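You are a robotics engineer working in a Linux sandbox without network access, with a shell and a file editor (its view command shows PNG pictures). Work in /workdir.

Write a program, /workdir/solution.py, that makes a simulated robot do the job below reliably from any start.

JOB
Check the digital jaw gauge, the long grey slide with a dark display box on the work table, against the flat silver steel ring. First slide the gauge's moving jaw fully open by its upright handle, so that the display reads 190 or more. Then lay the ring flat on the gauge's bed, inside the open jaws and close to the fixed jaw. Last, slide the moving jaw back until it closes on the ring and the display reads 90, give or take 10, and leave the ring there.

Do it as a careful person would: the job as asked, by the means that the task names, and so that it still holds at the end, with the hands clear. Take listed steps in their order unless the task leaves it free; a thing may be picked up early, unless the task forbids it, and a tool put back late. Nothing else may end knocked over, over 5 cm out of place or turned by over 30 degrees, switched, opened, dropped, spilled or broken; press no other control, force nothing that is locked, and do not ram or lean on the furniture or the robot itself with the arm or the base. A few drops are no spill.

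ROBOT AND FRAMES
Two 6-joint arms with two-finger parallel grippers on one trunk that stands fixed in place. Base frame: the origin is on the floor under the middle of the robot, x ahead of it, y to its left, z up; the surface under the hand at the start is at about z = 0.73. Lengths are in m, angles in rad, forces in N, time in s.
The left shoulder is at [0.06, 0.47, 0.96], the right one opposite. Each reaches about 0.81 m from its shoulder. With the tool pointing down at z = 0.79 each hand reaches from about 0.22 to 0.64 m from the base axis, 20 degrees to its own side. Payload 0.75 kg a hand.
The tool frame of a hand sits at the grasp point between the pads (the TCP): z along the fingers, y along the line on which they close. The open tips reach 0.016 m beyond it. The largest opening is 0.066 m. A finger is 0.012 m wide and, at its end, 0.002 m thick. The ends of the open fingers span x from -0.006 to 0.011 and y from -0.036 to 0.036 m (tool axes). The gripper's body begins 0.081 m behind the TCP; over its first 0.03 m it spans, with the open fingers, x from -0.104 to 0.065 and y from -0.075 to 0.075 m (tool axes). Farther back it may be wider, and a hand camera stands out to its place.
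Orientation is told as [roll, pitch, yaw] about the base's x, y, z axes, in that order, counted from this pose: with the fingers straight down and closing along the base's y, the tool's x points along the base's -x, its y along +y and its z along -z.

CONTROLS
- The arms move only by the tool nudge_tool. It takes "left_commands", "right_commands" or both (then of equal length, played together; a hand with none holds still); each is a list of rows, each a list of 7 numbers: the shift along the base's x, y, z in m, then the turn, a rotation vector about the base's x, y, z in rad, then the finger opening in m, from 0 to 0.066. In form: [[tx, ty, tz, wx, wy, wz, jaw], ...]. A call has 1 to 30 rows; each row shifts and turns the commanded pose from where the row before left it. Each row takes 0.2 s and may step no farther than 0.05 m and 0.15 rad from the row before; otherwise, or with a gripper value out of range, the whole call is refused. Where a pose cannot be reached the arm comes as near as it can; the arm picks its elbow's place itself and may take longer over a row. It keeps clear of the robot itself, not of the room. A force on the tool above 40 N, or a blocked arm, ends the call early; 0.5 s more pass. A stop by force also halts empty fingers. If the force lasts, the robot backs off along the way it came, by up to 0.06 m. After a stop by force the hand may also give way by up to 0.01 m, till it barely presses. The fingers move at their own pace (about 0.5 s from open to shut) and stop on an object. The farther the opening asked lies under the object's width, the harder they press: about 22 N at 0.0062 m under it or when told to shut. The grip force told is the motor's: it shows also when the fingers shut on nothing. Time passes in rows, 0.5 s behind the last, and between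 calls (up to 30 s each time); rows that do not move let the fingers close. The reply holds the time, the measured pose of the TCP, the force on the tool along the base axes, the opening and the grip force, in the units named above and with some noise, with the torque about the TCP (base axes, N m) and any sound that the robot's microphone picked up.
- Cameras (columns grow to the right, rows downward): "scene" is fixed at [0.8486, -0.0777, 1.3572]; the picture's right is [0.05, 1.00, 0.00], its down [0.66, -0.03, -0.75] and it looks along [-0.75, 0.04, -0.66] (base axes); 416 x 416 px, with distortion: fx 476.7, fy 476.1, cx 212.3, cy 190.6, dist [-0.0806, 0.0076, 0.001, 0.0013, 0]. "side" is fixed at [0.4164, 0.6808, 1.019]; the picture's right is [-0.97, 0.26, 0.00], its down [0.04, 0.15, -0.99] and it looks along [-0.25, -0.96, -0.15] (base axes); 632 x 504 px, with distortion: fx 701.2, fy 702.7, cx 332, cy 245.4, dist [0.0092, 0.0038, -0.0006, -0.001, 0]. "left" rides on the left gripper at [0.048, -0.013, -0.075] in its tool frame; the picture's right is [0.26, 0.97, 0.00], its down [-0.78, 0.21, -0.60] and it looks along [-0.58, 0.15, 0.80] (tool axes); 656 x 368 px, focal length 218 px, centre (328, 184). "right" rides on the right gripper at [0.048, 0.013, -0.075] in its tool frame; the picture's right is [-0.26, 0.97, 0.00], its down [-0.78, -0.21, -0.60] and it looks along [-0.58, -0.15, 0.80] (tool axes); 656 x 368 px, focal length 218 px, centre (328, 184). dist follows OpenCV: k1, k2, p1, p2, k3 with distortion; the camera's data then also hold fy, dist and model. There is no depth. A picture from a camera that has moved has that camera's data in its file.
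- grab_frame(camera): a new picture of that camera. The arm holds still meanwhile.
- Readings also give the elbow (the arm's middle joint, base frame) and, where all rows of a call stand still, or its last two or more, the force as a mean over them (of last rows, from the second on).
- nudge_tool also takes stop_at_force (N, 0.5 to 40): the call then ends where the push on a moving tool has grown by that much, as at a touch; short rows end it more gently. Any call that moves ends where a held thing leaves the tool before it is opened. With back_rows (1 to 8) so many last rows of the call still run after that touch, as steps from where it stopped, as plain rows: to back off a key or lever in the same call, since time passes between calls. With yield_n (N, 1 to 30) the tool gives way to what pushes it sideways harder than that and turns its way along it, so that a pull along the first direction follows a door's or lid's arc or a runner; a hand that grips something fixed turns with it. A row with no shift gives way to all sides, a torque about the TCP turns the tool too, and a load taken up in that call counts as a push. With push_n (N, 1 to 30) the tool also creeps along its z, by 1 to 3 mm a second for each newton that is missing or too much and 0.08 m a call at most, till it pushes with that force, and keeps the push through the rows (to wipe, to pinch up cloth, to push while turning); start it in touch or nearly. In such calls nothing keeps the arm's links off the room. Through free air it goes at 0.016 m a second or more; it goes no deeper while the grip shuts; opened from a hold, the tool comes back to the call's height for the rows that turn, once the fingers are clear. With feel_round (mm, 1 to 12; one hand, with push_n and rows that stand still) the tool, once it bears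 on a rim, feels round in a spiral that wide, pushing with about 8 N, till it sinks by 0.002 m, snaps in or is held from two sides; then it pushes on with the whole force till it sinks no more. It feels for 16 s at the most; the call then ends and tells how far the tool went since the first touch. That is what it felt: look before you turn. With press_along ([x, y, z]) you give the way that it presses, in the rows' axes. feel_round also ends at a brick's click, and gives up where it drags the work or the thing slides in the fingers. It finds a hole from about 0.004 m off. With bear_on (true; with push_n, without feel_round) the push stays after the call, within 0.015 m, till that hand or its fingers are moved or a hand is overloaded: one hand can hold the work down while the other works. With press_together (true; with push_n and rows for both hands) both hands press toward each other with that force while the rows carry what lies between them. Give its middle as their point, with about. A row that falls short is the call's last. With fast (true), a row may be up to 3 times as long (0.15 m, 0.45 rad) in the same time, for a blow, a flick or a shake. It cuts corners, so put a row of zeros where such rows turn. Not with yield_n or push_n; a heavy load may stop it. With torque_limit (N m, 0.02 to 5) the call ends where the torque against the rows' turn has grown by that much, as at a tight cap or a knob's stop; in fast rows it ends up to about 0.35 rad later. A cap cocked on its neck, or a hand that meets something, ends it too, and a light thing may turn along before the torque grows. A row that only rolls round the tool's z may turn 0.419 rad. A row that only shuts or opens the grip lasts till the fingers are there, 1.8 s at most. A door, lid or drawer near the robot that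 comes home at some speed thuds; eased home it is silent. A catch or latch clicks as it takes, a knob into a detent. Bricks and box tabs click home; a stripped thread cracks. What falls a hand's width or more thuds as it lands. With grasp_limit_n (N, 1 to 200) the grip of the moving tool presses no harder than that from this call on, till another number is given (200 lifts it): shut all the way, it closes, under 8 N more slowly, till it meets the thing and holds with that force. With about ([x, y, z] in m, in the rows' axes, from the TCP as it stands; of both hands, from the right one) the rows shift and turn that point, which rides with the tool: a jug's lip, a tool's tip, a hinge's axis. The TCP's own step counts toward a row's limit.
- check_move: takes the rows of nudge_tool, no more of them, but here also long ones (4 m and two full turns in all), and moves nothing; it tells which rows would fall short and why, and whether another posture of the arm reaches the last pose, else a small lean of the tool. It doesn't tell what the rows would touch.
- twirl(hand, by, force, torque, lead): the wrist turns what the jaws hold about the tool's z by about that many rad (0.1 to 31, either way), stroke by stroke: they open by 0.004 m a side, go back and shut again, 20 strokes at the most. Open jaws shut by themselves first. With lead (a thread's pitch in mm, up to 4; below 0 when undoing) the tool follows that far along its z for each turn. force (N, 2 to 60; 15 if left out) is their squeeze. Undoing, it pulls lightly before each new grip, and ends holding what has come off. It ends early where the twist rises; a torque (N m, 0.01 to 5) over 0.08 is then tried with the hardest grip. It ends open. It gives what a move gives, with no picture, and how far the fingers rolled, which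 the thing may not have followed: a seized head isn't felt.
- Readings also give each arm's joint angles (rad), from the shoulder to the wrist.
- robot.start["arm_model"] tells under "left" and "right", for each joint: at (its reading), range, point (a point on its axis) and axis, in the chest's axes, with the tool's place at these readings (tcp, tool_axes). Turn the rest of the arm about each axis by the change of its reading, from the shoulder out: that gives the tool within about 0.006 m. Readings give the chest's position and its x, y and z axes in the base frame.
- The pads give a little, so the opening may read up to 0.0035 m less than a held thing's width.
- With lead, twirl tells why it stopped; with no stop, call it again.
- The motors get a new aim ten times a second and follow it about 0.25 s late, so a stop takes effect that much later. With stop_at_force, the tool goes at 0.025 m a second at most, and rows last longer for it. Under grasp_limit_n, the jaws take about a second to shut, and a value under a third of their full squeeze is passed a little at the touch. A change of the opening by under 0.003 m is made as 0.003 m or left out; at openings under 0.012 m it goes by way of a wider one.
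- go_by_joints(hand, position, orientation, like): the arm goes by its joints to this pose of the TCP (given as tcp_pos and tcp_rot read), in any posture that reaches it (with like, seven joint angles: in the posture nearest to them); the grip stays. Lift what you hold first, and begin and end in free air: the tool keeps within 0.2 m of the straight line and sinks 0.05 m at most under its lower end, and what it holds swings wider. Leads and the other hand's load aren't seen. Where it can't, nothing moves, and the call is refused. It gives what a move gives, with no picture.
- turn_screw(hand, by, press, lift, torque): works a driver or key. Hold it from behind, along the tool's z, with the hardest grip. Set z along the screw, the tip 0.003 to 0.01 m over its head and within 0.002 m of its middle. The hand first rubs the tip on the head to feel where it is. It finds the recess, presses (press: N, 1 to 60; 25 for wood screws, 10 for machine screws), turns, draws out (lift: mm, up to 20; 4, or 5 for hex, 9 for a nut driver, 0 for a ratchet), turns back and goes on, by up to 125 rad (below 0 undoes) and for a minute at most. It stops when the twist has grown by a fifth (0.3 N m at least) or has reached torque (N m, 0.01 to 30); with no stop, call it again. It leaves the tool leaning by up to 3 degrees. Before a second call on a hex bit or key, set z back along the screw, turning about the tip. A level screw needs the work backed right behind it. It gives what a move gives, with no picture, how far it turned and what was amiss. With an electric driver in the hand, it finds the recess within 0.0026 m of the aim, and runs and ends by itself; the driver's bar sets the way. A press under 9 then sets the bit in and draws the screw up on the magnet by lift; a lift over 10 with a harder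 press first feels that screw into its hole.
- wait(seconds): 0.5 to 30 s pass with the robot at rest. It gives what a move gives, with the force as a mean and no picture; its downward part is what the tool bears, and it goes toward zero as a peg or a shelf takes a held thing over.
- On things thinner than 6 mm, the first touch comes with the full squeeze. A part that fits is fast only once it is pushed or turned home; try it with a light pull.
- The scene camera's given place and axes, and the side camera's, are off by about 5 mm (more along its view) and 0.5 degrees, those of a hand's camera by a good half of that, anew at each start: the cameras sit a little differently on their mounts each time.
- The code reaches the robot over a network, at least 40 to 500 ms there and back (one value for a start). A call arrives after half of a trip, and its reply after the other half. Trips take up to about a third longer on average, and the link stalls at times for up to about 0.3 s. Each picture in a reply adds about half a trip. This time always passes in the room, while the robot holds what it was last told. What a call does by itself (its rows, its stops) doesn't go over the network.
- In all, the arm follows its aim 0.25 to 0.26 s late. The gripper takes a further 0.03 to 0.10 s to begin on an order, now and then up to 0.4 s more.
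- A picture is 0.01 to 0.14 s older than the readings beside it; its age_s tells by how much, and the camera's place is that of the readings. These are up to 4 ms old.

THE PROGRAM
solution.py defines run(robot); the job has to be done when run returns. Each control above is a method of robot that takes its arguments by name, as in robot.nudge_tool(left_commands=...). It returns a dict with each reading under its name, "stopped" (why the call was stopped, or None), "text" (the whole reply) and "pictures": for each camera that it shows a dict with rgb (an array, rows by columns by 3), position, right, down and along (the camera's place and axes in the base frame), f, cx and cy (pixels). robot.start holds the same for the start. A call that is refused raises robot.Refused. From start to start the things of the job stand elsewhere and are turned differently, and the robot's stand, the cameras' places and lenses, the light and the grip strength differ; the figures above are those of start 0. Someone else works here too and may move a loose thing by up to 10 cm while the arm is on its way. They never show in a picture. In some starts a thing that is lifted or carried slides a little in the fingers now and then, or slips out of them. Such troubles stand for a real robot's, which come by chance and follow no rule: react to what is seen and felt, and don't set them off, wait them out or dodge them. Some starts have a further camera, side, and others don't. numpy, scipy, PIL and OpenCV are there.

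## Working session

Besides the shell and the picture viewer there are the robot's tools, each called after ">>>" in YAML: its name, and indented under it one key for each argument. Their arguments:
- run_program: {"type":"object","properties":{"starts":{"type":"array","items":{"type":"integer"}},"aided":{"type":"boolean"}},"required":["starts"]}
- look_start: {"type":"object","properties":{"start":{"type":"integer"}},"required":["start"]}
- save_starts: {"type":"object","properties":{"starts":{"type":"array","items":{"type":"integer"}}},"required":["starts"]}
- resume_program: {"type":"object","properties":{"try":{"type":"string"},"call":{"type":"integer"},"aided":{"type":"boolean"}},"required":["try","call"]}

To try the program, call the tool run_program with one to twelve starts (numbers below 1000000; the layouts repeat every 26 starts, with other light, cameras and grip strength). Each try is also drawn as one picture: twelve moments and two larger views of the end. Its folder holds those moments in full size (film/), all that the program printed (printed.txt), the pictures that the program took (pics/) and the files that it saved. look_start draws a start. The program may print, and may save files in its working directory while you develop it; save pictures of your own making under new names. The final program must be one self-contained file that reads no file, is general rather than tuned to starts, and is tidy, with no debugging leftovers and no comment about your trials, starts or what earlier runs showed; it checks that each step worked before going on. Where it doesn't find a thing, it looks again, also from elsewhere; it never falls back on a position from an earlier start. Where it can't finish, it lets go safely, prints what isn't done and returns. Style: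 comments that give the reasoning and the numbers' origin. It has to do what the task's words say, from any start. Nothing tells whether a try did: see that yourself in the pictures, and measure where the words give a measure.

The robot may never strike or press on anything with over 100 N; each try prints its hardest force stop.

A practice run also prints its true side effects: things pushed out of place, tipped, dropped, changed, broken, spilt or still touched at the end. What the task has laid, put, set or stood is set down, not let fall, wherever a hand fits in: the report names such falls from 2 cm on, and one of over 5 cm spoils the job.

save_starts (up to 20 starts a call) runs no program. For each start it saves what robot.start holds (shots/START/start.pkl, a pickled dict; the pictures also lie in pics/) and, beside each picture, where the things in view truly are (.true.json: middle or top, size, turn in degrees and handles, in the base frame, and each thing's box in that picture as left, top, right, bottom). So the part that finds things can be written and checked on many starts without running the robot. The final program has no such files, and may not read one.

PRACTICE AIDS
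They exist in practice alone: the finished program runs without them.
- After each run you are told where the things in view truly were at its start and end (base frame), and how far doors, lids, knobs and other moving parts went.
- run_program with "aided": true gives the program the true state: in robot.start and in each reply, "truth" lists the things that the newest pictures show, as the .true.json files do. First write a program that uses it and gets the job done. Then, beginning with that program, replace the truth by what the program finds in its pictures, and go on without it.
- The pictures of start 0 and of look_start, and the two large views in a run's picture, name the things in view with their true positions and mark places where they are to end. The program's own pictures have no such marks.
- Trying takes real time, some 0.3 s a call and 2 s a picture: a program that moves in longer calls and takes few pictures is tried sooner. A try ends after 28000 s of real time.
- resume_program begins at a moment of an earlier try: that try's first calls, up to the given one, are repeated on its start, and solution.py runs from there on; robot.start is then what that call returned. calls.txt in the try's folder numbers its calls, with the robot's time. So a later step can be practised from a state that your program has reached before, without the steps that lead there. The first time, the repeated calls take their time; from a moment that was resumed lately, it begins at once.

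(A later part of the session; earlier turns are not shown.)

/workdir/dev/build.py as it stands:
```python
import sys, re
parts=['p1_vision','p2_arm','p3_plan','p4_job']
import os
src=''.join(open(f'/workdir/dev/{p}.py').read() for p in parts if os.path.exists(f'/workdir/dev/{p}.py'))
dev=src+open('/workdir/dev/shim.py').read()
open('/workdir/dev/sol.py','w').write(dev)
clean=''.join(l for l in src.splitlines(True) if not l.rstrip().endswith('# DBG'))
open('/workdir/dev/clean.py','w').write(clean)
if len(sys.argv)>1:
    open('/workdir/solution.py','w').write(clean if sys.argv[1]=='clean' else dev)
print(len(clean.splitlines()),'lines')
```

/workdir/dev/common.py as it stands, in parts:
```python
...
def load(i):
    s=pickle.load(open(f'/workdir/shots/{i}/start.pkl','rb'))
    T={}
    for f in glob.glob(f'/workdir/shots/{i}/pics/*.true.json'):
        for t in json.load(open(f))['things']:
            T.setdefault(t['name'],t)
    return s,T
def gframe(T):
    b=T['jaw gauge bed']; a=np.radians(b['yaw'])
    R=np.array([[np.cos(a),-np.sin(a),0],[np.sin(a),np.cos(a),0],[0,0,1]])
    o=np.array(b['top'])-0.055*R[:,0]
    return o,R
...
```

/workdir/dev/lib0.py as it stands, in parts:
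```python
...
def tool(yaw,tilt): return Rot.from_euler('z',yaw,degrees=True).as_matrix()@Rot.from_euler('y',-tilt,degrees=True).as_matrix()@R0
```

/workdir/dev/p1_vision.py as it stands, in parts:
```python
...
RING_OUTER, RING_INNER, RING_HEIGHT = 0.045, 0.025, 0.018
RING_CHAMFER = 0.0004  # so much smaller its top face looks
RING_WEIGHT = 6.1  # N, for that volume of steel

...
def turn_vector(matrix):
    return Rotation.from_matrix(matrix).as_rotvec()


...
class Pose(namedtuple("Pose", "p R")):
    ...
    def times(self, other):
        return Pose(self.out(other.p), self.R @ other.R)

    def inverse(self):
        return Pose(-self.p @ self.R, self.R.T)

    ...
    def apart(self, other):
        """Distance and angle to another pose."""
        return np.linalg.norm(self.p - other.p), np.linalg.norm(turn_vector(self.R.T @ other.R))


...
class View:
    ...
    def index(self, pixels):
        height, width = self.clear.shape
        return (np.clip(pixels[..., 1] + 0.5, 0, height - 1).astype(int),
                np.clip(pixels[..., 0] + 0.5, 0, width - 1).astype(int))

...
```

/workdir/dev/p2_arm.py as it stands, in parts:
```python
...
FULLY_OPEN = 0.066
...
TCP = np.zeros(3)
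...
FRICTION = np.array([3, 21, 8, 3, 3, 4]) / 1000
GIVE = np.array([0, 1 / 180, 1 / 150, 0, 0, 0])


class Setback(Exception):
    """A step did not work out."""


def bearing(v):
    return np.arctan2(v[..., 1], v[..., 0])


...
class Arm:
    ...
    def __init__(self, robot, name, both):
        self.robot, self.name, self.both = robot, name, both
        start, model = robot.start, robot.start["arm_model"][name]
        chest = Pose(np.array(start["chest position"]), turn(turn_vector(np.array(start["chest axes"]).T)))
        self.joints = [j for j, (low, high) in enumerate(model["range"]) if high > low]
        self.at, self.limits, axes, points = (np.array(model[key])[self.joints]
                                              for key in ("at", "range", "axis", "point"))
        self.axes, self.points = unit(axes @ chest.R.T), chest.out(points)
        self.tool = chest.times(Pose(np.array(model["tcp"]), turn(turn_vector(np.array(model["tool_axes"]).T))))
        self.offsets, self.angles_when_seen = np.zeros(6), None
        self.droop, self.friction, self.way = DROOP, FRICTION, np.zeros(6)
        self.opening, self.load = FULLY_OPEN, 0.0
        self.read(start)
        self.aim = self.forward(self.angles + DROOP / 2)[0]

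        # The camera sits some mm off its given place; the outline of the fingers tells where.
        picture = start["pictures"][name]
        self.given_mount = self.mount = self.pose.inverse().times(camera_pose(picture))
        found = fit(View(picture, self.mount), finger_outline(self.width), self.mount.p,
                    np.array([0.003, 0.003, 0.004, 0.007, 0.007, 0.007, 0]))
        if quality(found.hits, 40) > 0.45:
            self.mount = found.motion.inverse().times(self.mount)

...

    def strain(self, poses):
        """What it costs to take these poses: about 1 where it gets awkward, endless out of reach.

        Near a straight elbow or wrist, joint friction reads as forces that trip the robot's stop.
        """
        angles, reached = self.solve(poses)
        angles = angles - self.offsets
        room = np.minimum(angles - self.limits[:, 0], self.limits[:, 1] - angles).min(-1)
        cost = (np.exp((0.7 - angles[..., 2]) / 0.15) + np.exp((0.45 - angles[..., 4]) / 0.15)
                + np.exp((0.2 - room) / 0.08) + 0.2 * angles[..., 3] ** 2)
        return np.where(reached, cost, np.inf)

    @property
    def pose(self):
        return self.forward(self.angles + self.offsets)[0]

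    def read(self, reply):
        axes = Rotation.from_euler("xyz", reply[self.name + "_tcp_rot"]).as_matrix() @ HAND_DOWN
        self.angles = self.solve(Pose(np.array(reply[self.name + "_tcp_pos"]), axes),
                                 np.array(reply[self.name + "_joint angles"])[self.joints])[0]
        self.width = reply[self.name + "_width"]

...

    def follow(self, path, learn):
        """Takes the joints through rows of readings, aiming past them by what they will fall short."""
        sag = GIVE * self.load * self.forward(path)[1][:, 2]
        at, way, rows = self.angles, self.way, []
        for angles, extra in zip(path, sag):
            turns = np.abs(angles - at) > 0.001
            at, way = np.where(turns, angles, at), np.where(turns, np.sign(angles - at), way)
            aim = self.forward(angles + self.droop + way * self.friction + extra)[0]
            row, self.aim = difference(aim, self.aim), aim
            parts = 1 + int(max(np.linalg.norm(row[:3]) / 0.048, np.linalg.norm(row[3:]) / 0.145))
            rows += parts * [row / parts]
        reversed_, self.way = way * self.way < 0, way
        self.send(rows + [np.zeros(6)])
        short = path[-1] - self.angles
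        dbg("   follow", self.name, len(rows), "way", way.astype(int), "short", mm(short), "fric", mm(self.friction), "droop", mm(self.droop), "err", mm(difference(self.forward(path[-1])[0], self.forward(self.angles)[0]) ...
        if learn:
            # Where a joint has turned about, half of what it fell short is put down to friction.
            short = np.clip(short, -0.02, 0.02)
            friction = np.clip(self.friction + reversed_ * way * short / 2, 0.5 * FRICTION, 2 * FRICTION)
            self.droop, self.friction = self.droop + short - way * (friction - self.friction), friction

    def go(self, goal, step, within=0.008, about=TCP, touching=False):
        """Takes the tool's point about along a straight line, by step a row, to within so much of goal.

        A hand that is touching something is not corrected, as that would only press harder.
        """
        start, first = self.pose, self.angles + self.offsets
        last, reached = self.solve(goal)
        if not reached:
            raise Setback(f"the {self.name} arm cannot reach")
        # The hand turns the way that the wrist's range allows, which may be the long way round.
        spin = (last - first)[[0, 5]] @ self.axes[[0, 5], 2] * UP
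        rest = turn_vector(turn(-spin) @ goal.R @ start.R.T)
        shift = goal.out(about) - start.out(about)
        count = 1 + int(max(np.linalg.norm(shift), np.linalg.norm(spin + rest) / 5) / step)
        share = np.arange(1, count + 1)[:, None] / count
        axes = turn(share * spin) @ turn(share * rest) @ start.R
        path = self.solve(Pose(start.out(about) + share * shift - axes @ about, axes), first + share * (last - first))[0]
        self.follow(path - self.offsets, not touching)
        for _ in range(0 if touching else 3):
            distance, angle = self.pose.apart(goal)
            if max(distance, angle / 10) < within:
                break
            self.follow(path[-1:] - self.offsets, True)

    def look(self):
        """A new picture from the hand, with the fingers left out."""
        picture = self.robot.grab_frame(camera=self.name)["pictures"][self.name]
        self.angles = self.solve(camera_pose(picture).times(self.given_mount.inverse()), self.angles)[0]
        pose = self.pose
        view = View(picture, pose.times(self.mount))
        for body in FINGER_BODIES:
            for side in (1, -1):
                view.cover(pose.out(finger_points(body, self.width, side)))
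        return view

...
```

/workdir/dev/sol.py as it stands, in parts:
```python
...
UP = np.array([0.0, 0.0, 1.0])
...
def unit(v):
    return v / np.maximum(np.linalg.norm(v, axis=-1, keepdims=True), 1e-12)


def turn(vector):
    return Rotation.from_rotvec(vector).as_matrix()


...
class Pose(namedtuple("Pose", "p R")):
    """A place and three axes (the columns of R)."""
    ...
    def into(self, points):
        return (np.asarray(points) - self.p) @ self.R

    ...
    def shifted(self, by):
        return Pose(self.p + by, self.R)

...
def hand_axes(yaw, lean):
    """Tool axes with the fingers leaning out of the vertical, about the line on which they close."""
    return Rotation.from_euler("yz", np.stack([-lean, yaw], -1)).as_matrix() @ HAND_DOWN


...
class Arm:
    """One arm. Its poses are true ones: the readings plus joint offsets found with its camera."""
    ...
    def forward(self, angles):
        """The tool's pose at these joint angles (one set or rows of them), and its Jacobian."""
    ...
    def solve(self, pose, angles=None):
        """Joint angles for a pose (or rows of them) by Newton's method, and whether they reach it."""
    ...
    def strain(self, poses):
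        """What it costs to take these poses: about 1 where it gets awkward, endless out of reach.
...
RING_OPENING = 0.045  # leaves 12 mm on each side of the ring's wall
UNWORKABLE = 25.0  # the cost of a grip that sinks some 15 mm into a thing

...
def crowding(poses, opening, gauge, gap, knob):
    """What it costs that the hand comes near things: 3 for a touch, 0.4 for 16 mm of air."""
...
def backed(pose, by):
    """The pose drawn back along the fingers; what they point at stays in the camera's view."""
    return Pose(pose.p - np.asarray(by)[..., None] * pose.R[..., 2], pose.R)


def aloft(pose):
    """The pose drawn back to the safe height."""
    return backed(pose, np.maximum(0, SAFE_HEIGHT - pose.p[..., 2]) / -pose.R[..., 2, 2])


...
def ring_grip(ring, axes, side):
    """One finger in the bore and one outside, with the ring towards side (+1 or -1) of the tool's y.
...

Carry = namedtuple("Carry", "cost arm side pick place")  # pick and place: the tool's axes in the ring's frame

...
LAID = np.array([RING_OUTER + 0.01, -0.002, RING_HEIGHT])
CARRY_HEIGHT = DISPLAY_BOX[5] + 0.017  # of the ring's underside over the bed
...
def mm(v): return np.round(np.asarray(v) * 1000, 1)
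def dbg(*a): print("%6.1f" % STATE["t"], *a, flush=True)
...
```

>>> resume_program:
  try: "007_start0"
  call: 71

```text
start 0: the program ran to its end; ended at 169 s after 41 calls; force stops 0; side effects: ring gauge is still touched; picture: runs/013_start0/film.png
truly, at the start (base frame, m): sliding gauge jaw middle [0.449, -0.098, 0.782], slid to 0.19 (shut 0.0, open 0.2); ring gauge middle [0.234, 0.041, 0.739], turned -1.0 degrees; jaw gauge bed top [0.441, -0.067, 0.752], turned 103.0 degrees; aluminium blank middle [0.294, -0.268, 0.801], turned 90.0 degrees; nylon blank middle [0.317, -0.363, 0.801], turned 90.0 degrees; blank tray middle [0.364, -0.352, 0.745], turned 103.0 degrees; aluminium blank middle [0.339, -0.459, 0.801], turned 90.0 degrees; steel v-block middle [0.607, -0.336, 0.758], turned 107.0 degrees; digital kitchen scale middle [0.325, 0.296, 0.739], turned 103.0 degrees; brass slug middle [0.616, -0.067, 0.75], turned 90.0 degrees; stepped pin middle [0.529, 0.303, 0.792], turned 90.0 degrees; aluminium blank middle [0.611, 0.086, 0.793], turned 90.0 degrees; digital kitchen scale tare button middle [0.396, 0.369, 0.749], slid to -0.0 (shut 0.0, open 0.002); steel slug middle [0.702, -0.17, 0.755], turned 90.0 degrees; stepped pin middle [0.62, 0.222, 0.792], turned 90.0 degrees; chip brush middle [0.128, 0.394, 0.738], turned -177.0 degrees
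truly, at the end (base frame, m): sliding gauge jaw middle [0.405, 0.087, 0.782], slid to -0.0 (shut 0.0, open 0.2); ring gauge middle [0.384, 0.011, 0.871], turned -42.0 degrees; jaw gauge bed top [0.441, -0.067, 0.752], turned 103.0 degrees; aluminium blank middle [0.294, -0.268, 0.801], turned 90.0 degrees; aluminium blank middle [0.611, 0.086, 0.793], turned 90.0 degrees; brass slug middle [0.616, -0.067, 0.75], turned 90.0 degrees; rubber stamp middle [0.401, 0.54, 0.769], turned 103.0 degrees; digital kitchen scale middle [0.325, 0.296, 0.739], turned 103.0 degrees; digital kitchen scale tare button middle [0.396, 0.369, 0.749], slid to -0.0 (shut 0.0, open 0.002); stepped pin middle [0.62, 0.222, 0.792], turned 90.0 degrees; nylon blank middle [0.317, -0.363, 0.801], turned 90.0 degrees; stepped pin middle [0.529, 0.303, 0.792], turned 90.0 degrees; chip brush middle [0.128, 0.394, 0.738], turned -177.0 degrees; blank tray middle [0.364, -0.352, 0.745], turned 103.0 degrees; ink pad middle [0.34, 0.67, 0.738], turned 103.0 degrees; marker pen middle [0.553, 0.596, 0.739], turned 163.0 degrees
truly, parts that move: sliding gauge jaw slides from 0 (shut) to 200 (open) mm: 190 at the start, -0 to 190 on the way, -0 at the end; digital kitchen scale tare button slides from 0 (shut) to 2 (open) mm: -0 at the start, -0 to -0 on the way, -0 at the end
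[ 0.232  -0.0465  0.8929] [ 1.0916  0.5359  1.3817  0.2188  1.3905 -2.0861]
r 0.40 [ 1.    0.33  1.82  0.01  1.03 -1.41] levers [0.154 0.405 0.398 0.432] M 0.930 dq2 -48.7 -49.2 dt 0.80 1.60 F [1.1, 2.1, -15.8] [0.6, 2.1, -16.8] False False
r 0.42 [ 1.    0.34  1.75  0.01  1.06 -1.42] levers [0.156 0.417 0.417 0.451] M 0.963 dq2 -41.8 -47.5 dt 0.80 1.60 F [1.2, 2.6, -16.1] [2.5, 4.3, -15.3] False False
r 0.44 [ 1.    0.4   1.65  0.01  1.09 -1.41] levers [0.171 0.437 0.438 0.472] M 1.016 dq2 -52.2 -54.2 dt 0.80 1.60 F [7.2, 12.1, -9.1] [5.5, 10.1, -12.1] False False
r 0.46 [ 0.99  0.46  1.56  0.01  1.13 -1.41] levers [0.186 0.457 0.456 0.49 ] M 1.064 dq2 -37.3 -43.0 dt 0.80 1.60 F [0.0, 1.9, -15.1] [9.1, 13.0, -11.0] False False
r 0.47 [ 1.    0.51  1.47  0.01  1.17 -1.41] levers [0.198 0.473 0.472 0.507] M 1.107 dq2 -44.4 -46.8 dt 0.80 1.60 F [0.7, 1.2, -15.0] [0.8, 1.3, -15.2] False False
r 0.49 [ 1.    0.56  1.39  0.01  1.2  -1.4 ] levers [0.209 0.488 0.487 0.522] M 1.145 dq2 -39.6 -43.0 dt 0.80 1.60 F [0.2, 2.1, -14.7] [2.8, 3.2, -15.1] False False
r 0.51 [ 0.99  0.61  1.3   0.01  1.24 -1.41] levers [0.22  0.503 0.502 0.537] M 1.184 dq2 -39.1 -42.5 dt 1.00 1.80 F [5.2, 9.1, -13.6] [8.5, 15.2, -10.4] False False
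r 0.52 [ 0.99  0.66  1.2   0.01  1.29 -1.41] levers [0.232 0.519 0.517 0.552] M 1.223 dq2 -40.5 -43.8 dt 1.00 1.80 F [7.9, 13.7, -9.6] [9.6, 15.4, -9.7] False False
r 0.54 [ 0.99  0.72  1.1   0.01  1.33 -1.41] levers [0.243 0.534 0.533 0.567] M 1.262 dq2 2.0 0.1 dt 1.00 1.80 F [14.0, 22.2, -21.5] [13.1, 23.6, -21.1] False False
r 0.55 [ 0.99  0.8   0.96  0.01  1.4  -1.41] levers [0.256 0.551 0.549 0.583] M 1.306 dq2 1.5 0.2 dt 1.10 1.90 F [9.7, 16.5, -19.6] [10.0, 15.7, -18.6] False False
```

```bash
cd /workdir && export OMP_NUM_THREADS=1 && cat dev/t8.py && cat > dev/t15.py <<'EOF'
import sys; sys.path.insert(0,'/workdir/dev')
from sol import *
import sol; sol.dbg=lambda *a:None
from common import load, gframe
def moment(a,q,ringp):
    R,t,pts=np.broadcast_to(np.eye(3),q.shape[:-1]+(3,3)),0,[]
    for axis,point,ch in zip(a.axes,a.points,(q-a.at).T):
        pts.append(R@point+t); R=R@turn(np.multiply.outer(ch,axis)); t=pts[-1]-R@point
    P=a.forward(q)[0]; out=unit((pts[4]-pts[1])*[1,1,0])
    return sum(m*((x-pts[1])*out).sum(-1) for m,x in zip([0.85,0.87,0.45,0.62],(pts[2],pts[4],P.p,ringp)))
for i in range(26):
    s,T=load(i)
    class R: start=s
    arms=[Arm(R,n,[]) for n in('left','right')]
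    o,Rg=gframe(T); g=Pose(o,Rg); ring=Pose(np.array(T['ring gauge']['centre'])+0.009*UP,np.eye(3)); goal=Pose(g.out(LAID),np.eye(3))
    yaws, leans = np.radians(range(-180, 180, 10)), np.radians(range(-25, 26, 5))
    axes=hand_axes(*(a.ravel() for a in np.meshgrid(yaws, leans)))
    out='%2d ring %s goal %s'%(i,ring.p[:2].round(2),goal.p[:2].round(2))
    for a in arms:
        out+=' | %s r %.2f %.2f'%(a.name[0],*[np.linalg.norm((x.p-a.points[1])[:2]) for x in (ring,goal)])
        for at,h in ((ring,0),(goal,0.08)):
            best=(9,0)
            for side in (1,-1):
                grip=ring_grip(at,axes,side); c=crowding(grip,RING_OPENING,g,0.2,True)+a.strain(grip)
                q=a.solve(grip.shifted(h*UP))[0]; M=moment(a,q,at.p)
                M=np.where(c<4,M,9)
                if M.min()<best[0]: best=(M.min(),q[M.argmin(),1])
            out+='  M %.2f q2 %.2f'%best
    print(out)
EOF
python3 dev/t15.py
```

```text
import sys; sys.path.insert(0,'/workdir/dev')
from common import load,gframe
from sol import *
import sol
class R: pass
for i in range(int(sys.argv[1]),26,2):
    s,T=load(i); o,A=gframe(T); g=Pose(o,A); r=Pose(np.array(T['ring gauge']['centre'])+[0,0,.009],np.eye(3))
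    rb=R(); rb.start=s
    t0=time.time(); arms=[Arm(rb,n,[]) for n in('left','right')]; t1=time.time()
    print('==',i,'gauge',o.round(3),'ring',r.p.round(3),mm(g.into(r.p)))
    plan_stroke(arms,g,0.01,0.2); t2=time.time(); plan_stroke(arms,g,0.2,0.09); t3=time.time()
    c=plan_carry(arms,g,0.2,r,Pose(g.out([0.055,-0.002,0.018]),np.eye(3)))
    print('best %.1f'%c.cost,'t %.1f %.1f %.1f'%(t1-t0,t2-t1,time.time()-t3),flush=True)
 0 ring [0.23 0.04] goal [ 0.44 -0.07] | l r 0.46 0.66  M 1.02 q2 0.63  M 1.44 q2 0.95 | r r 0.54 0.56  M 1.19 q2 0.79  M 1.23 q2 0.66
 1 ring [ 0.31 -0.14] goal [ 0.54 -0.22] | l r 0.66 0.84  M 1.45 q2 1.10  M 9.00 q2 0.00 | r r 0.41 0.55  M 0.87 q2 0.48  M 1.18 q2 0.58
 2 ring [ 0.3  -0.07] goal [ 0.49 -0.12] | l r 0.60 0.73  M 1.29 q2 0.85  M 9.00 q2 0.00 | r r 0.47 0.56  M 0.99 q2 0.57  M 1.22 q2 0.63
 3 ring [ 0.27 -0.13] goal [ 0.49 -0.12] | l r 0.63 0.73  M 1.38 q2 0.98  M 9.00 q2 0.00 | r r 0.41 0.56  M 0.87 q2 0.49  M 1.22 q2 0.64
 4 ring [ 0.3  -0.12] goal [ 0.54 -0.22] | l r 0.64 0.84  M 1.39 q2 0.99  M 9.00 q2 0.00 | r r 0.42 0.55  M 0.89 q2 0.50  M 1.18 q2 0.58
 5 ring [0.22 0.24] goal [0.43 0.34] | l r 0.28 0.39  M 0.65 q2 0.33  M 0.78 q2 0.17 | r r 0.73 0.89  M 9.00 q2 0.00  M 9.00 q2 0.00
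 6 ring [0.27 0.02] goal [ 0.44 -0.02] | l r 0.50 0.62  M 1.07 q2 0.64  M 1.34 q2 0.80 | r r 0.53 0.59  M 1.17 q2 0.72  M 1.33 q2 0.80
 7 ring [ 0.28 -0.04] goal [ 0.54 -0.12] | l r 0.55 0.76  M 1.19 q2 0.74  M 9.00 q2 0.00 | r r 0.48 0.60  M 1.03 q2 0.62  M 1.32 q2 0.76
 8 ring [0.27 0.04] goal [ 0.44 -0.02] | l r 0.48 0.62  M 1.04 q2 0.63  M 1.34 q2 0.80 | r r 0.55 0.59  M 1.21 q2 0.77  M 1.33 q2 0.80
 9 ring [ 0.3  -0.01] goal [ 0.54 -0.12] | l r 0.54 0.76  M 1.17 q2 0.72  M 9.00 q2 0.00 | r r 0.52 0.60  M 1.11 q2 0.67  M 1.32 q2 0.76
10 ring [ 0.24 -0.06] goal [ 0.49 -0.07] | l r 0.56 0.69  M 1.23 q2 0.82  M 9.00 q2 0.00 | r r 0.45 0.59  M 0.98 q2 0.59  M 1.31 q2 0.76
11 ring [ 0.3  -0.09] goal [ 0.54 -0.12] | l r 0.61 0.76  M 1.31 q2 0.88  M 9.00 q2 0.00 | r r 0.46 0.60  M 0.97 q2 0.55  M 1.32 q2 0.76
12 ring [ 0.31 -0.01] goal [ 0.49 -0.07] | l r 0.54 0.69  M 1.17 q2 0.72  M 9.00 q2 0.00 | r r 0.52 0.59  M 1.12 q2 0.67  M 1.31 q2 0.76
13 ring [ 0.22 -0.04] goal [ 0.49 -0.12] | l r 0.54 0.73  M 1.20 q2 0.77  M 9.00 q2 0.00 | r r 0.45 0.56  M 1.02 q2 0.64  M 1.22 q2 0.64
14 ring [ 0.25 -0.1 ] goal [ 0.49 -0.17] | l r 0.60 0.77  M 1.32 q2 0.93  M 9.00 q2 0.00 | r r 0.42 0.53  M 0.91 q2 0.55  M 1.15 q2 0.56
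15 ring [ 0.29 -0.15] goal [ 0.54 -0.22] | l r 0.66 0.84  M 1.44 q2 1.09  M 9.00 q2 0.00 | r r 0.40 0.55  M 0.84 q2 0.47  M 1.18 q2 0.58
16 ring [0.32 0.  ] goal [ 0.49 -0.07] | l r 0.53 0.69  M 1.14 q2 0.70  M 9.00 q2 0.00 | r r 0.54 0.59  M 1.16 q2 0.71  M 1.31 q2 0.76
17 ring [ 0.24 -0.  ] goal [ 0.44 -0.02] | l r 0.51 0.62  M 1.12 q2 0.73  M 1.34 q2 0.80 | r r 0.50 0.59  M 1.11 q2 0.70  M 1.33 q2 0.81
18 ring [ 0.33 -0.13] goal [ 0.54 -0.12] | l r 0.66 0.76  M 1.43 q2 1.05  M 9.00 q2 0.00 | r r 0.43 0.60  M 0.92 q2 0.52  M 1.32 q2 0.76
19 ring [0.29 0.04] goal [ 0.49 -0.02] | l r 0.49 0.65  M 1.05 q2 0.62  M 1.43 q2 0.92 | r r 0.55 0.63  M 1.19 q2 0.75  M 9.00 q2 0.00
20 ring [ 0.31 -0.03] goal [ 0.54 -0.07] | l r 0.55 0.72  M 1.19 q2 0.75  M 9.00 q2 0.00 | r r 0.51 0.63  M 1.09 q2 0.65  M 9.00 q2 0.00
21 ring [ 0.3  -0.04] goal [ 0.54 -0.12] | l r 0.57 0.76  M 1.22 q2 0.77  M 9.00 q2 0.00 | r r 0.49 0.60  M 1.05 q2 0.61  M 1.32 q2 0.76
22 ring [ 0.24 -0.01] goal [ 0.44 -0.07] | l r 0.51 0.66  M 1.12 q2 0.71  M 1.44 q2 0.94 | r r 0.50 0.56  M 1.11 q2 0.69  M 1.23 q2 0.66
23 ring [ 0.25 -0.03] goal [ 0.44 -0.07] | l r 0.54 0.66  M 1.18 q2 0.77  M 1.44 q2 0.94 | r r 0.48 0.56  M 1.07 q2 0.65  M 1.23 q2 0.66
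24 ring [0.27 0.06] goal [ 0.44 -0.07] | l r 0.46 0.66  M 1.01 q2 0.60  M 1.44 q2 0.94 | r r 0.57 0.56  M 1.25 q2 0.83  M 1.23 q2 0.66
25 ring [ 0.27 -0.16] goal [ 0.49 -0.17] | l r 0.66 0.77  M 9.00 q2 0.00  M 9.00 q2 0.00 | r r 0.37 0.53  M 0.81 q2 0.47  M 1.15 q2 0.56
```

```bash
cd /workdir && export OMP_NUM_THREADS=1 && python3 - <<'EOF'
import sys; sys.path.insert(0,'/workdir/dev')
from sol import *
from common import load
s,T=load(0)
class R: start=s
a=Arm(R,'right',[])
print(a.points, a.axes, a.tool.p, a.limits)
print(a.tool.into(a.points[4]))
P,J=a.forward(np.array([0.99,0.66,1.2,0.01,1.29,-1.41])); print(J.round(3), np.cross(J[3:,1],UP))
EOF
```

```text
[[ 0.0603 -0.47    0.9118]
 [ 0.0603 -0.47    0.9599]
 [ 0.1755 -0.3881  1.2312]
 [ 0.3357 -0.2743  1.1946]
 [ 0.4159 -0.2173  1.1764]
 [ 0.4151 -0.218   1.0716]] [[ 0.      0.      1.    ]
 [-0.5792  0.8152  0.    ]
 [-0.5792  0.8152  0.    ]
 [ 0.8014  0.5695 -0.1827]
 [-0.5794  0.815  -0.0011]
 [-0.0081 -0.0071 -0.9999]] [ 0.4144 -0.2187  0.9766] [[-3.0543  3.0543]
 [-1.8151  1.2217]
 [ 0.0349  3.1067]
 [-3.0543  3.0543]
 [-1.8326  2.1991]
 [-3.0543  3.0543]]
[-0.     -0.     -0.1998]
[[-0.433 -0.046 -0.156 -0.16  -0.11   0.   ]
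 [ 0.282 -0.071 -0.239  0.106 -0.167  0.   ]
 [ 0.    -0.517 -0.286  0.002  0.002 -0.   ]
 [ 0.    -0.836 -0.836  0.526 -0.835 -0.013]
 [ 0.     0.548  0.548  0.802  0.551 -0.002]
 [ 1.     0.     0.    -0.285  0.01  -1.   ]] [ 0.5483  0.8363 -0.    ]
```

```bash
cd /workdir && export OMP_NUM_THREADS=1 && cat > dev/ed.py <<'EOF'
P1,P2,P3,P4=('/workdir/dev/p1_vision.py','/workdir/dev/p2_arm.py','/workdir/dev/p3_plan.py','/workdir/dev/p4_job.py')
def sub(path, old, new):
    s=open(path).read()
    assert s.count(old)==1, (path, old, s.count(old))
    open(path,'w').write(s.replace(old,new))
def between(path, a, b, new):
    "replace from the start of a up to (not including) b; b=None: to the end"
    s=open(path).read()
    assert s.count(a)==1, (path,a,s.count(a))
    i=s.index(a); j=len(s) if b is None else s.index(b,i+1)
    open(path,'w').write(s[:i]+new+s[j:])
EOF
python3 - <<'EOF'
import sys; sys.path.insert(0,'/workdir/dev')
from ed import *
sub(P1,"RING_WEIGHT = 6.1  # N, for that volume of steel","RING_MASS = 0.62  # kg, for that volume of steel")
sub(P2,'''GIVE = np.array([0, 1 / 180, 1 / 150, 0, 0, 0])
''','''GIVE = np.array([0, 1 / 180, 1 / 150, 0, 0, 0])

# The ring is near the payload. With it the shoulder can hold the arm anywhere, but raises it only
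# up to a moment of 1.23 kg m (measured, with the masses in Arm.moment): about 0.52 m out.
LIFT_LIMIT = 1.17
''')
sub(P2,"        self.opening, self.load = FULLY_OPEN, 0.0\n","        self.opening, self.lift_limit = FULLY_OPEN, LIFT_LIMIT\n        self.load = None  # the ring's middle in the tool frame, while it hangs from the hand\n")
between(P2,"    def strain(self, poses):","    @property",'''    def strain(self, poses, load=None):
        """What it costs to take these poses: about 1 where it gets awkward, endless out of reach.

        Near a straight elbow or wrist, joint friction reads as forces that trip the robot's stop.
        With a load given, the shoulder must also be able to raise it.
        """
        angles, reached = self.solve(poses)
        cost = 0 if load is None else np.exp(np.minimum((self.moment(angles, load) - self.lift_limit) / 0.02 + 2.5, 9))
        angles = angles - self.offsets
        room = np.minimum(angles - self.limits[:, 0], self.limits[:, 1] - angles).min(-1)
        cost += (np.exp((0.7 - angles[..., 2]) / 0.15) + np.exp((0.45 - angles[..., 4]) / 0.15)
                 + np.exp((0.2 - room) / 0.08) + 0.2 * angles[..., 3] ** 2)
        return np.where(reached, cost, np.inf)

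    def moment(self, angles, load):
        """The moment on the shoulder in kg m, with the ring at load in the tool frame.

        The arm is reckoned as 0.85 kg at the elbow and 1.32 kg at 0.13 m behind the TCP.
        """
        pose, rates = self.forward(angles)
        outwards = (np.cross(rates[..., None, 3:, 1], UP) @ pose.R)[..., 0, :]
        lever = -rates[..., 2, 1]
        return (0.85 * (lever + rates[..., 2, 2]) + 1.32 * (lever - 0.13 * outwards[..., 2])
                + RING_MASS * (lever + outwards @ load))

    def bearable(self, path):
        """The path with the load kept farther out wherever the shoulder could not raise it."""
        path, shoulder = path.copy(), self.angles[1]
        for angles in path:
            for _ in range(2):
                held = np.r_[angles[0], shoulder, angles[2:]]
                if angles[1] < shoulder and self.moment((angles + held) / 2, self.load) > self.lift_limit:
                    rates = self.forward(angles)[1]
                    outwards = np.linalg.solve(rates, np.r_[np.cross(rates[3:, 1], UP), 0, 0, 0])
                    angles += outwards * (shoulder - angles[1]) / outwards[1]
            shoulder = angles[1]
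        return path

''')
sub(P2,'''            for _ in range(2):
                held = np.r_[angles[0], shoulder, angles[2:]]
                if angles[1] < shoulder and self.moment((angles + held) / 2, self.load) > self.lift_limit:
                    rates = self.forward(angles)[1]
                    outwards = np.linalg.solve(rates, np.r_[np.cross(rates[3:, 1], UP), 0, 0, 0])
                    angles += outwards * (shoulder - angles[1]) / outwards[1]
            shoulder = angles[1]
''','''            if angles[1] < shoulder:
                rates = self.forward(angles)[1]
                outwards = np.linalg.solve(rates, np.r_[np.cross(rates[3:, 1], UP), 0, 0, 0])
                farther = angles + outwards * (shoulder - angles[1]) / outwards[1]
                if self.moment(farther, self.load) > self.lift_limit:
                    angles[:] = farther
            shoulder = angles[1]
''')
between(P2,"    def follow(self, path, learn):","        at, way, rows =",'''    def follow(self, path, learn):
        """Takes the joints through rows of readings, aiming past them by what they will fall short.

        Tells how far the hand has stayed from the path's end; a turn of 0.01 counts as 1 mm.
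        """
        sag = np.zeros(path.shape)
        if self.load is not None:
            path = self.bearable(path)
            sag = GIVE * 9.81 * RING_MASS * self.forward(path)[1][:, 2]
''')
sub(P2,'''            self.droop, self.friction = self.droop + short - way * (friction - self.friction), friction
''','''            self.droop, self.friction = self.droop + short - way * (friction - self.friction), friction
        distance, angle = self.forward(self.angles)[0].apart(self.forward(path[-1])[0])
        return max(distance, angle / 10)

    def line(self, first, goal, step, about):
        """Rows of joint angles that take the tool's point about straight from first to goal."""
        start = self.forward(first)[0]
        last, reached = self.solve(goal)
        if not reached:
            raise Setback(f"the {self.name} arm cannot reach")
        # The hand turns the way that the wrist's range allows, which may be the long way round.
        spin = (last - first)[[0, 5]] @ self.axes[[0, 5], 2] * UP
        rest = turn_vector(turn(-spin) @ goal.R @ start.R.T)
        shift = goal.out(about) - start.out(about)
        count = 1 + int(max(np.linalg.norm(shift), np.linalg.norm(spin + rest) / 5) / step)
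        share = np.arange(1, count + 1)[:, None] / count
        axes = turn(share * spin) @ turn(share * rest) @ start.R
        return self.solve(Pose(start.out(about) + share * shift - axes @ about, axes), first + share * (last - first))[0]
''')
between(P2,"        start, first = self.pose, self.angles + self.offsets","    def look(self):",'''        path = self.line(self.angles + self.offsets, goal, step, about) - self.offsets
        miss = self.follow(path, not touching)
        for _ in range(0 if touching else 3):
            if miss > within:
                miss = self.follow(path[-1:], True)

''')
between(P3,"Carry = namedtuple",None,'''# pick and place: the tool's axes in the ring's frame; to: where the ring goes; lifted: else it is slid.
Move = namedtuple("Move", "cost arm side pick place to lifted")


def plan_ring(arms, gauge, gap, ring, goal):
    """The best next move of the ring on its way to goal.

    Where it lies too far out to be lifted, it is first slid over the table towards HAVEN.
    It is round, so the hand may turn it on the way; only the lean of the fingers has to stay.
    """
    yaws, leans = np.radians(range(-180, 180, 10)), np.radians(range(-25, 26, 5))
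    axes = hand_axes(*(a.ravel() for a in np.meshgrid(yaws, leans)))
    leaning = (leans[:, None] / 0.3) ** 2
    turning = 0.5 * np.subtract.outer(yaws, yaws) ** 2
    way = (gauge.out(HAVEN) - ring.p) * [1, 1, 0]
    stops = [ring.shifted(share * way) for share in np.linspace(0, 1, 1 + int(np.linalg.norm(way) / 0.03))]

    carries, slides = [[] for _ in stops], [[] for _ in stops]
    for side in (1, -1):
        grips = [ring_grip(at, axes, side) for at in [goal] + stops]
        near = [sum(crowding(backed(grip, by), RING_OPENING, gauge, gap, True) for by in (0, 0.03)) for grip in grips]
        load = [0, -side * (RING_OUTER + RING_INNER) / 2, 0]
        for arm in arms:
            place, *gripping = ((cost + arm.strain(grip) + 0.2 * arm.strain(aloft(grip))).reshape(len(leans), -1)
                                for cost, grip in zip(near, grips))
            for k, stop in enumerate(stops):
                costs = np.max(gripping[:k + 1], 0) + leaning
                i, a = np.unravel_index(costs.argmin(), costs.shape)
                pick = hand_axes(yaws[a], leans[i])
                slides[k].append(Move(costs[i, a], arm, side, pick, pick, stop, False))

                lifting = gripping[k] + arm.strain(grips[k + 1], load).reshape(len(leans), -1) + leaning
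                costs = lifting[:, :, None] + place[:, None] + turning
                i, a, b = np.unravel_index(costs.argmin(), costs.shape)
                carries[k].append(Move(costs[i, a, b], arm, side, hand_axes(yaws[a], leans[i]), hand_axes(yaws[b], leans[i]), goal, True))
    carries, slides = ([min(moves, key=lambda move: move.cost) for moves in kind] for kind in (carries, slides))
    # A slide is worth its while only where it eases the carry by more than it costs itself.
    options = [carries[0]] + [slide._replace(cost=slide.cost + 0.3 * k + min(carry.cost, UNWORKABLE - 5 - k))
                              for k, (slide, carry) in enumerate(zip(slides, carries))][1:]
    for o, c in zip(options, carries): dbg("option %.1f" % o.cost, o.arm.name, o.side, "carry %.1f" % c.cost, c.arm.name, c.side, "lean %.0f yaw %.0f -> %.0f" % tuple(np.degrees([np.arcsin(c.pick[2, 0]), bearing(c.pick[:, 1]) - np.pi / 2, bearing(c.place[:, 1]) - np.pi / 2])))  # DBG
    return min(options, key=lambda move: move.cost)
''')
sub(P3,'''UNWORKABLE = 25.0''','''HAVEN = np.array([0.03, 0.175, 0.0])  # gauge frame: clear table behind the display box, easy to lift from
UNWORKABLE = 25.0''')
EOF
python3 dev/build.py && cat > dev/t8.py <<'EOF'
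import sys; sys.path.insert(0,'/workdir/dev')
from common import load,gframe
from sol import *
import sol
sol.dbg=lambda *a:None
class R: pass
def desc(c): return "%s %+d lean %3.0f yaw %4.0f -> %4.0f" % (c.arm.name[0],c.side,*np.degrees([np.arcsin(c.pick[2, 0]), bearing(-1j*0+c.pick[:, 1].real) if 0 else np.arctan2(-c.pick[0,1],c.pick[1,1]), np.arctan2(-c.place[0,1],c.place[1,1])]))
for i in range(int(sys.argv[1]),26,2):
    s,T=load(i); o,A=gframe(T); g=Pose(o,A); r=Pose(np.array(T['ring gauge']['centre'])+[0,0,.009],np.eye(3))
    rb=R(); rb.start=s
    arms=[Arm(rb,n,[]) for n in('left','right')]; t2=time.time(); goal=Pose(g.out(LAID),np.eye(3)); out='%2d'%i
    for _ in range(3):
        c=plan_ring(arms,g,0.2,r,goal)
        if c.lifted: break
        out+=' slide %3.0f mm %s |'%(1000*np.linalg.norm(c.to.p-r.p),desc(c)[:22]); r=c.to
    a=c.arm; held=ring_grip(r,c.pick,c.side).inverse().times(r).p; a.load=held
    q=a.solve(ring_grip(r,c.pick,c.side))[0]; M0=a.moment(q,held); a.angles=q; dev=[]
    top=r.shifted((goal.p[2]+CARRY_HEIGHT-r.p[2])*UP)
    for P in (ring_grip(top,c.pick,c.side),ring_grip(goal.shifted(CARRY_HEIGHT*UP),c.place,c.side),ring_grip(goal,c.place,c.side)):
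        p=a.line(a.angles,P,0.015,held); b=a.bearable(p); dev.append(np.linalg.norm(a.forward(p)[0].p-a.forward(b)[0].p,axis=1).max()); a.angles=b[-1]; q3=locals().get('q3',[]); dev.append(b[-1][2]/1000)
    print(out,'carry %.1f'%c.cost,desc(c),'M %.2f %.2f'%(M0,a.moment(a.angles,held)),'dev',mm(dev[::2]),'q3',mm(dev[1::2]),'t %.1f'%(time.time()-t2),flush=True)
EOF
(python3 dev/t8.py 0 > /tmp/a.txt & python3 dev/t8.py 1 > /tmp/b.txt; wait); sort -n /tmp/a.txt /tmp/b.txt
```

```text
1034 lines
 0 slide 141 mm r -1 lean  -5 yaw -170 | carry 3.4 r -1 lean  -5 yaw   -0 ->   20 M 1.06 1.33 dev [0. 0. 0.] q3 [1.6 0.9 1. ] t 4.2
 1 carry 2.0 r -1 lean  -5 yaw   -0 ->   10 M 1.02 1.29 dev [0. 0. 0.] q3 [1.7 1.1 1.1] t 2.6
 2 carry 3.6 r -1 lean  -5 yaw   90 ->   20 M 1.06 1.33 dev [0. 0. 0.] q3 [1.7 0.9 1. ] t 2.1
 3 carry 2.7 r -1 lean  -5 yaw   -0 ->   20 M 1.01 1.33 dev [0. 0. 0.] q3 [1.7 0.9 1. ] t 1.7
 4 carry 2.0 r -1 lean  -5 yaw   10 ->   10 M 1.04 1.29 dev [0. 0. 0.] q3 [1.7 1.1 1.1] t 3.0
 5 carry 3.8 l +1 lean -15 yaw -180 -> -140 M 0.68 0.92 dev [0. 0. 0.] q3 [2.3 1.9 1.9] t 2.9
 6 carry 4.2 l -1 lean -10 yaw   -0 ->   -0 M 1.11 1.39 dev [0. 0. 0.] q3 [1.6 0.8 0.9] t 2.1
 7 slide 105 mm r -1 lean  -5 yaw   -0 | carry 4.4 r -1 lean -15 yaw   10 ->   20 M 1.05 1.37 dev [0. 0. 0.] q3 [1.7 0.9 1. ] t 4.7
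 8 carry 4.6 l -1 lean -10 yaw   -0 ->   -0 M 1.07 1.39 dev [0. 0. 0.] q3 [1.7 0.8 0.9] t 2.3
 9 slide  31 mm r +1 lean   0 yaw  -20 | carry 5.3 r +1 lean  10 yaw  -90 -> -160 M 1.12 1.46 dev [ 0.  27.  32.4] q3 [1.6 0.  0.1] t 6.4
10 slide  72 mm r +1 lean   0 yaw  100 | carry 4.3 r -1 lean -15 yaw   -0 ->   20 M 1.05 1.37 dev [0. 0. 0.] q3 [1.7 0.9 1. ] t 3.4
11 slide  39 mm r -1 lean  -5 yaw -180 | carry 4.4 r -1 lean -15 yaw   10 ->   20 M 1.06 1.37 dev [0. 0. 0.] q3 [1.7 0.9 1. ] t 3.8
12 slide 119 mm r -1 lean   0 yaw   90 | carry 4.2 r -1 lean -15 yaw   -0 ->   20 M 1.04 1.37 dev [0. 0. 0.] q3 [1.7 0.9 1. ] t 3.0
13 slide 103 mm r -1 lean -15 yaw -170 | carry 2.6 r -1 lean  -5 yaw   -0 ->   20 M 1.02 1.33 dev [0. 0. 0.] q3 [1.7 0.9 1. ] t 4.7
14 carry 2.5 r +1 lean   0 yaw   90 ->  100 M 1.03 1.31 dev [0. 0. 0.] q3 [1.7 0.9 1. ] t 2.9
15 carry 2.0 r -1 lean  -5 yaw  -10 ->   10 M 0.99 1.29 dev [0. 0. 0.] q3 [1.8 1.1 1.1] t 3.0
16 slide 135 mm r -1 lean   0 yaw   90 | carry 4.2 r -1 lean -15 yaw   -0 ->   20 M 1.04 1.37 dev [0. 0. 0.] q3 [1.7 0.9 1. ] t 3.5
17 carry 9.7 l +1 lean -15 yaw -170 -> -130 M 1.16 1.39 dev [53.9  0.   0. ] q3 [1.1 0.8 0.8] t 1.7
18 carry 4.2 r -1 lean -15 yaw   -0 ->   20 M 1.05 1.37 dev [0. 0. 0.] q3 [1.7 0.9 1. ] t 1.7
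19 carry 7.7 l -1 lean -20 yaw   -0 ->  -10 M 1.08 1.44 dev [0. 0. 0.] q3 [1.7 0.8 0.8] t 2.7
20 carry 9.1 r -1 lean -20 yaw  120 ->   20 M 1.12 1.43 dev [0. 0. 0.] q3 [1.7 0.7 0.8] t 2.6
21 slide  95 mm r -1 lean  -5 yaw   10 | carry 4.5 r -1 lean -15 yaw   10 ->   20 M 1.06 1.37 dev [0. 0. 0.] q3 [1.7 0.9 1. ] t 4.7
22 slide  95 mm r -1 lean   0 yaw   -0 | carry 3.2 r -1 lean  -5 yaw   -0 ->   20 M 1.06 1.33 dev [0. 0. 0.] q3 [1.6 0.9 1. ] t 3.7
23 slide 101 mm r -1 lean   0 yaw   -0 | carry 2.9 r -1 lean  -5 yaw   -0 ->   20 M 1.00 1.33 dev [0. 0. 0.] q3 [1.7 0.9 1. ] t 2.9
24 slide 161 mm r +1 lean  -5 yaw   10 | carry 3.3 r -1 lean -10 yaw   -0 ->   10 M 1.06 1.32 dev [0. 0. 0.] q3 [1.6 1.  1. ] t 4.8
25 carry 2.3 r -1 lean  -5 yaw   -0 ->   10 M 0.94 1.26 dev [0. 0. 0.] q3 [1.9 1.1 1.2] t 2.1
```

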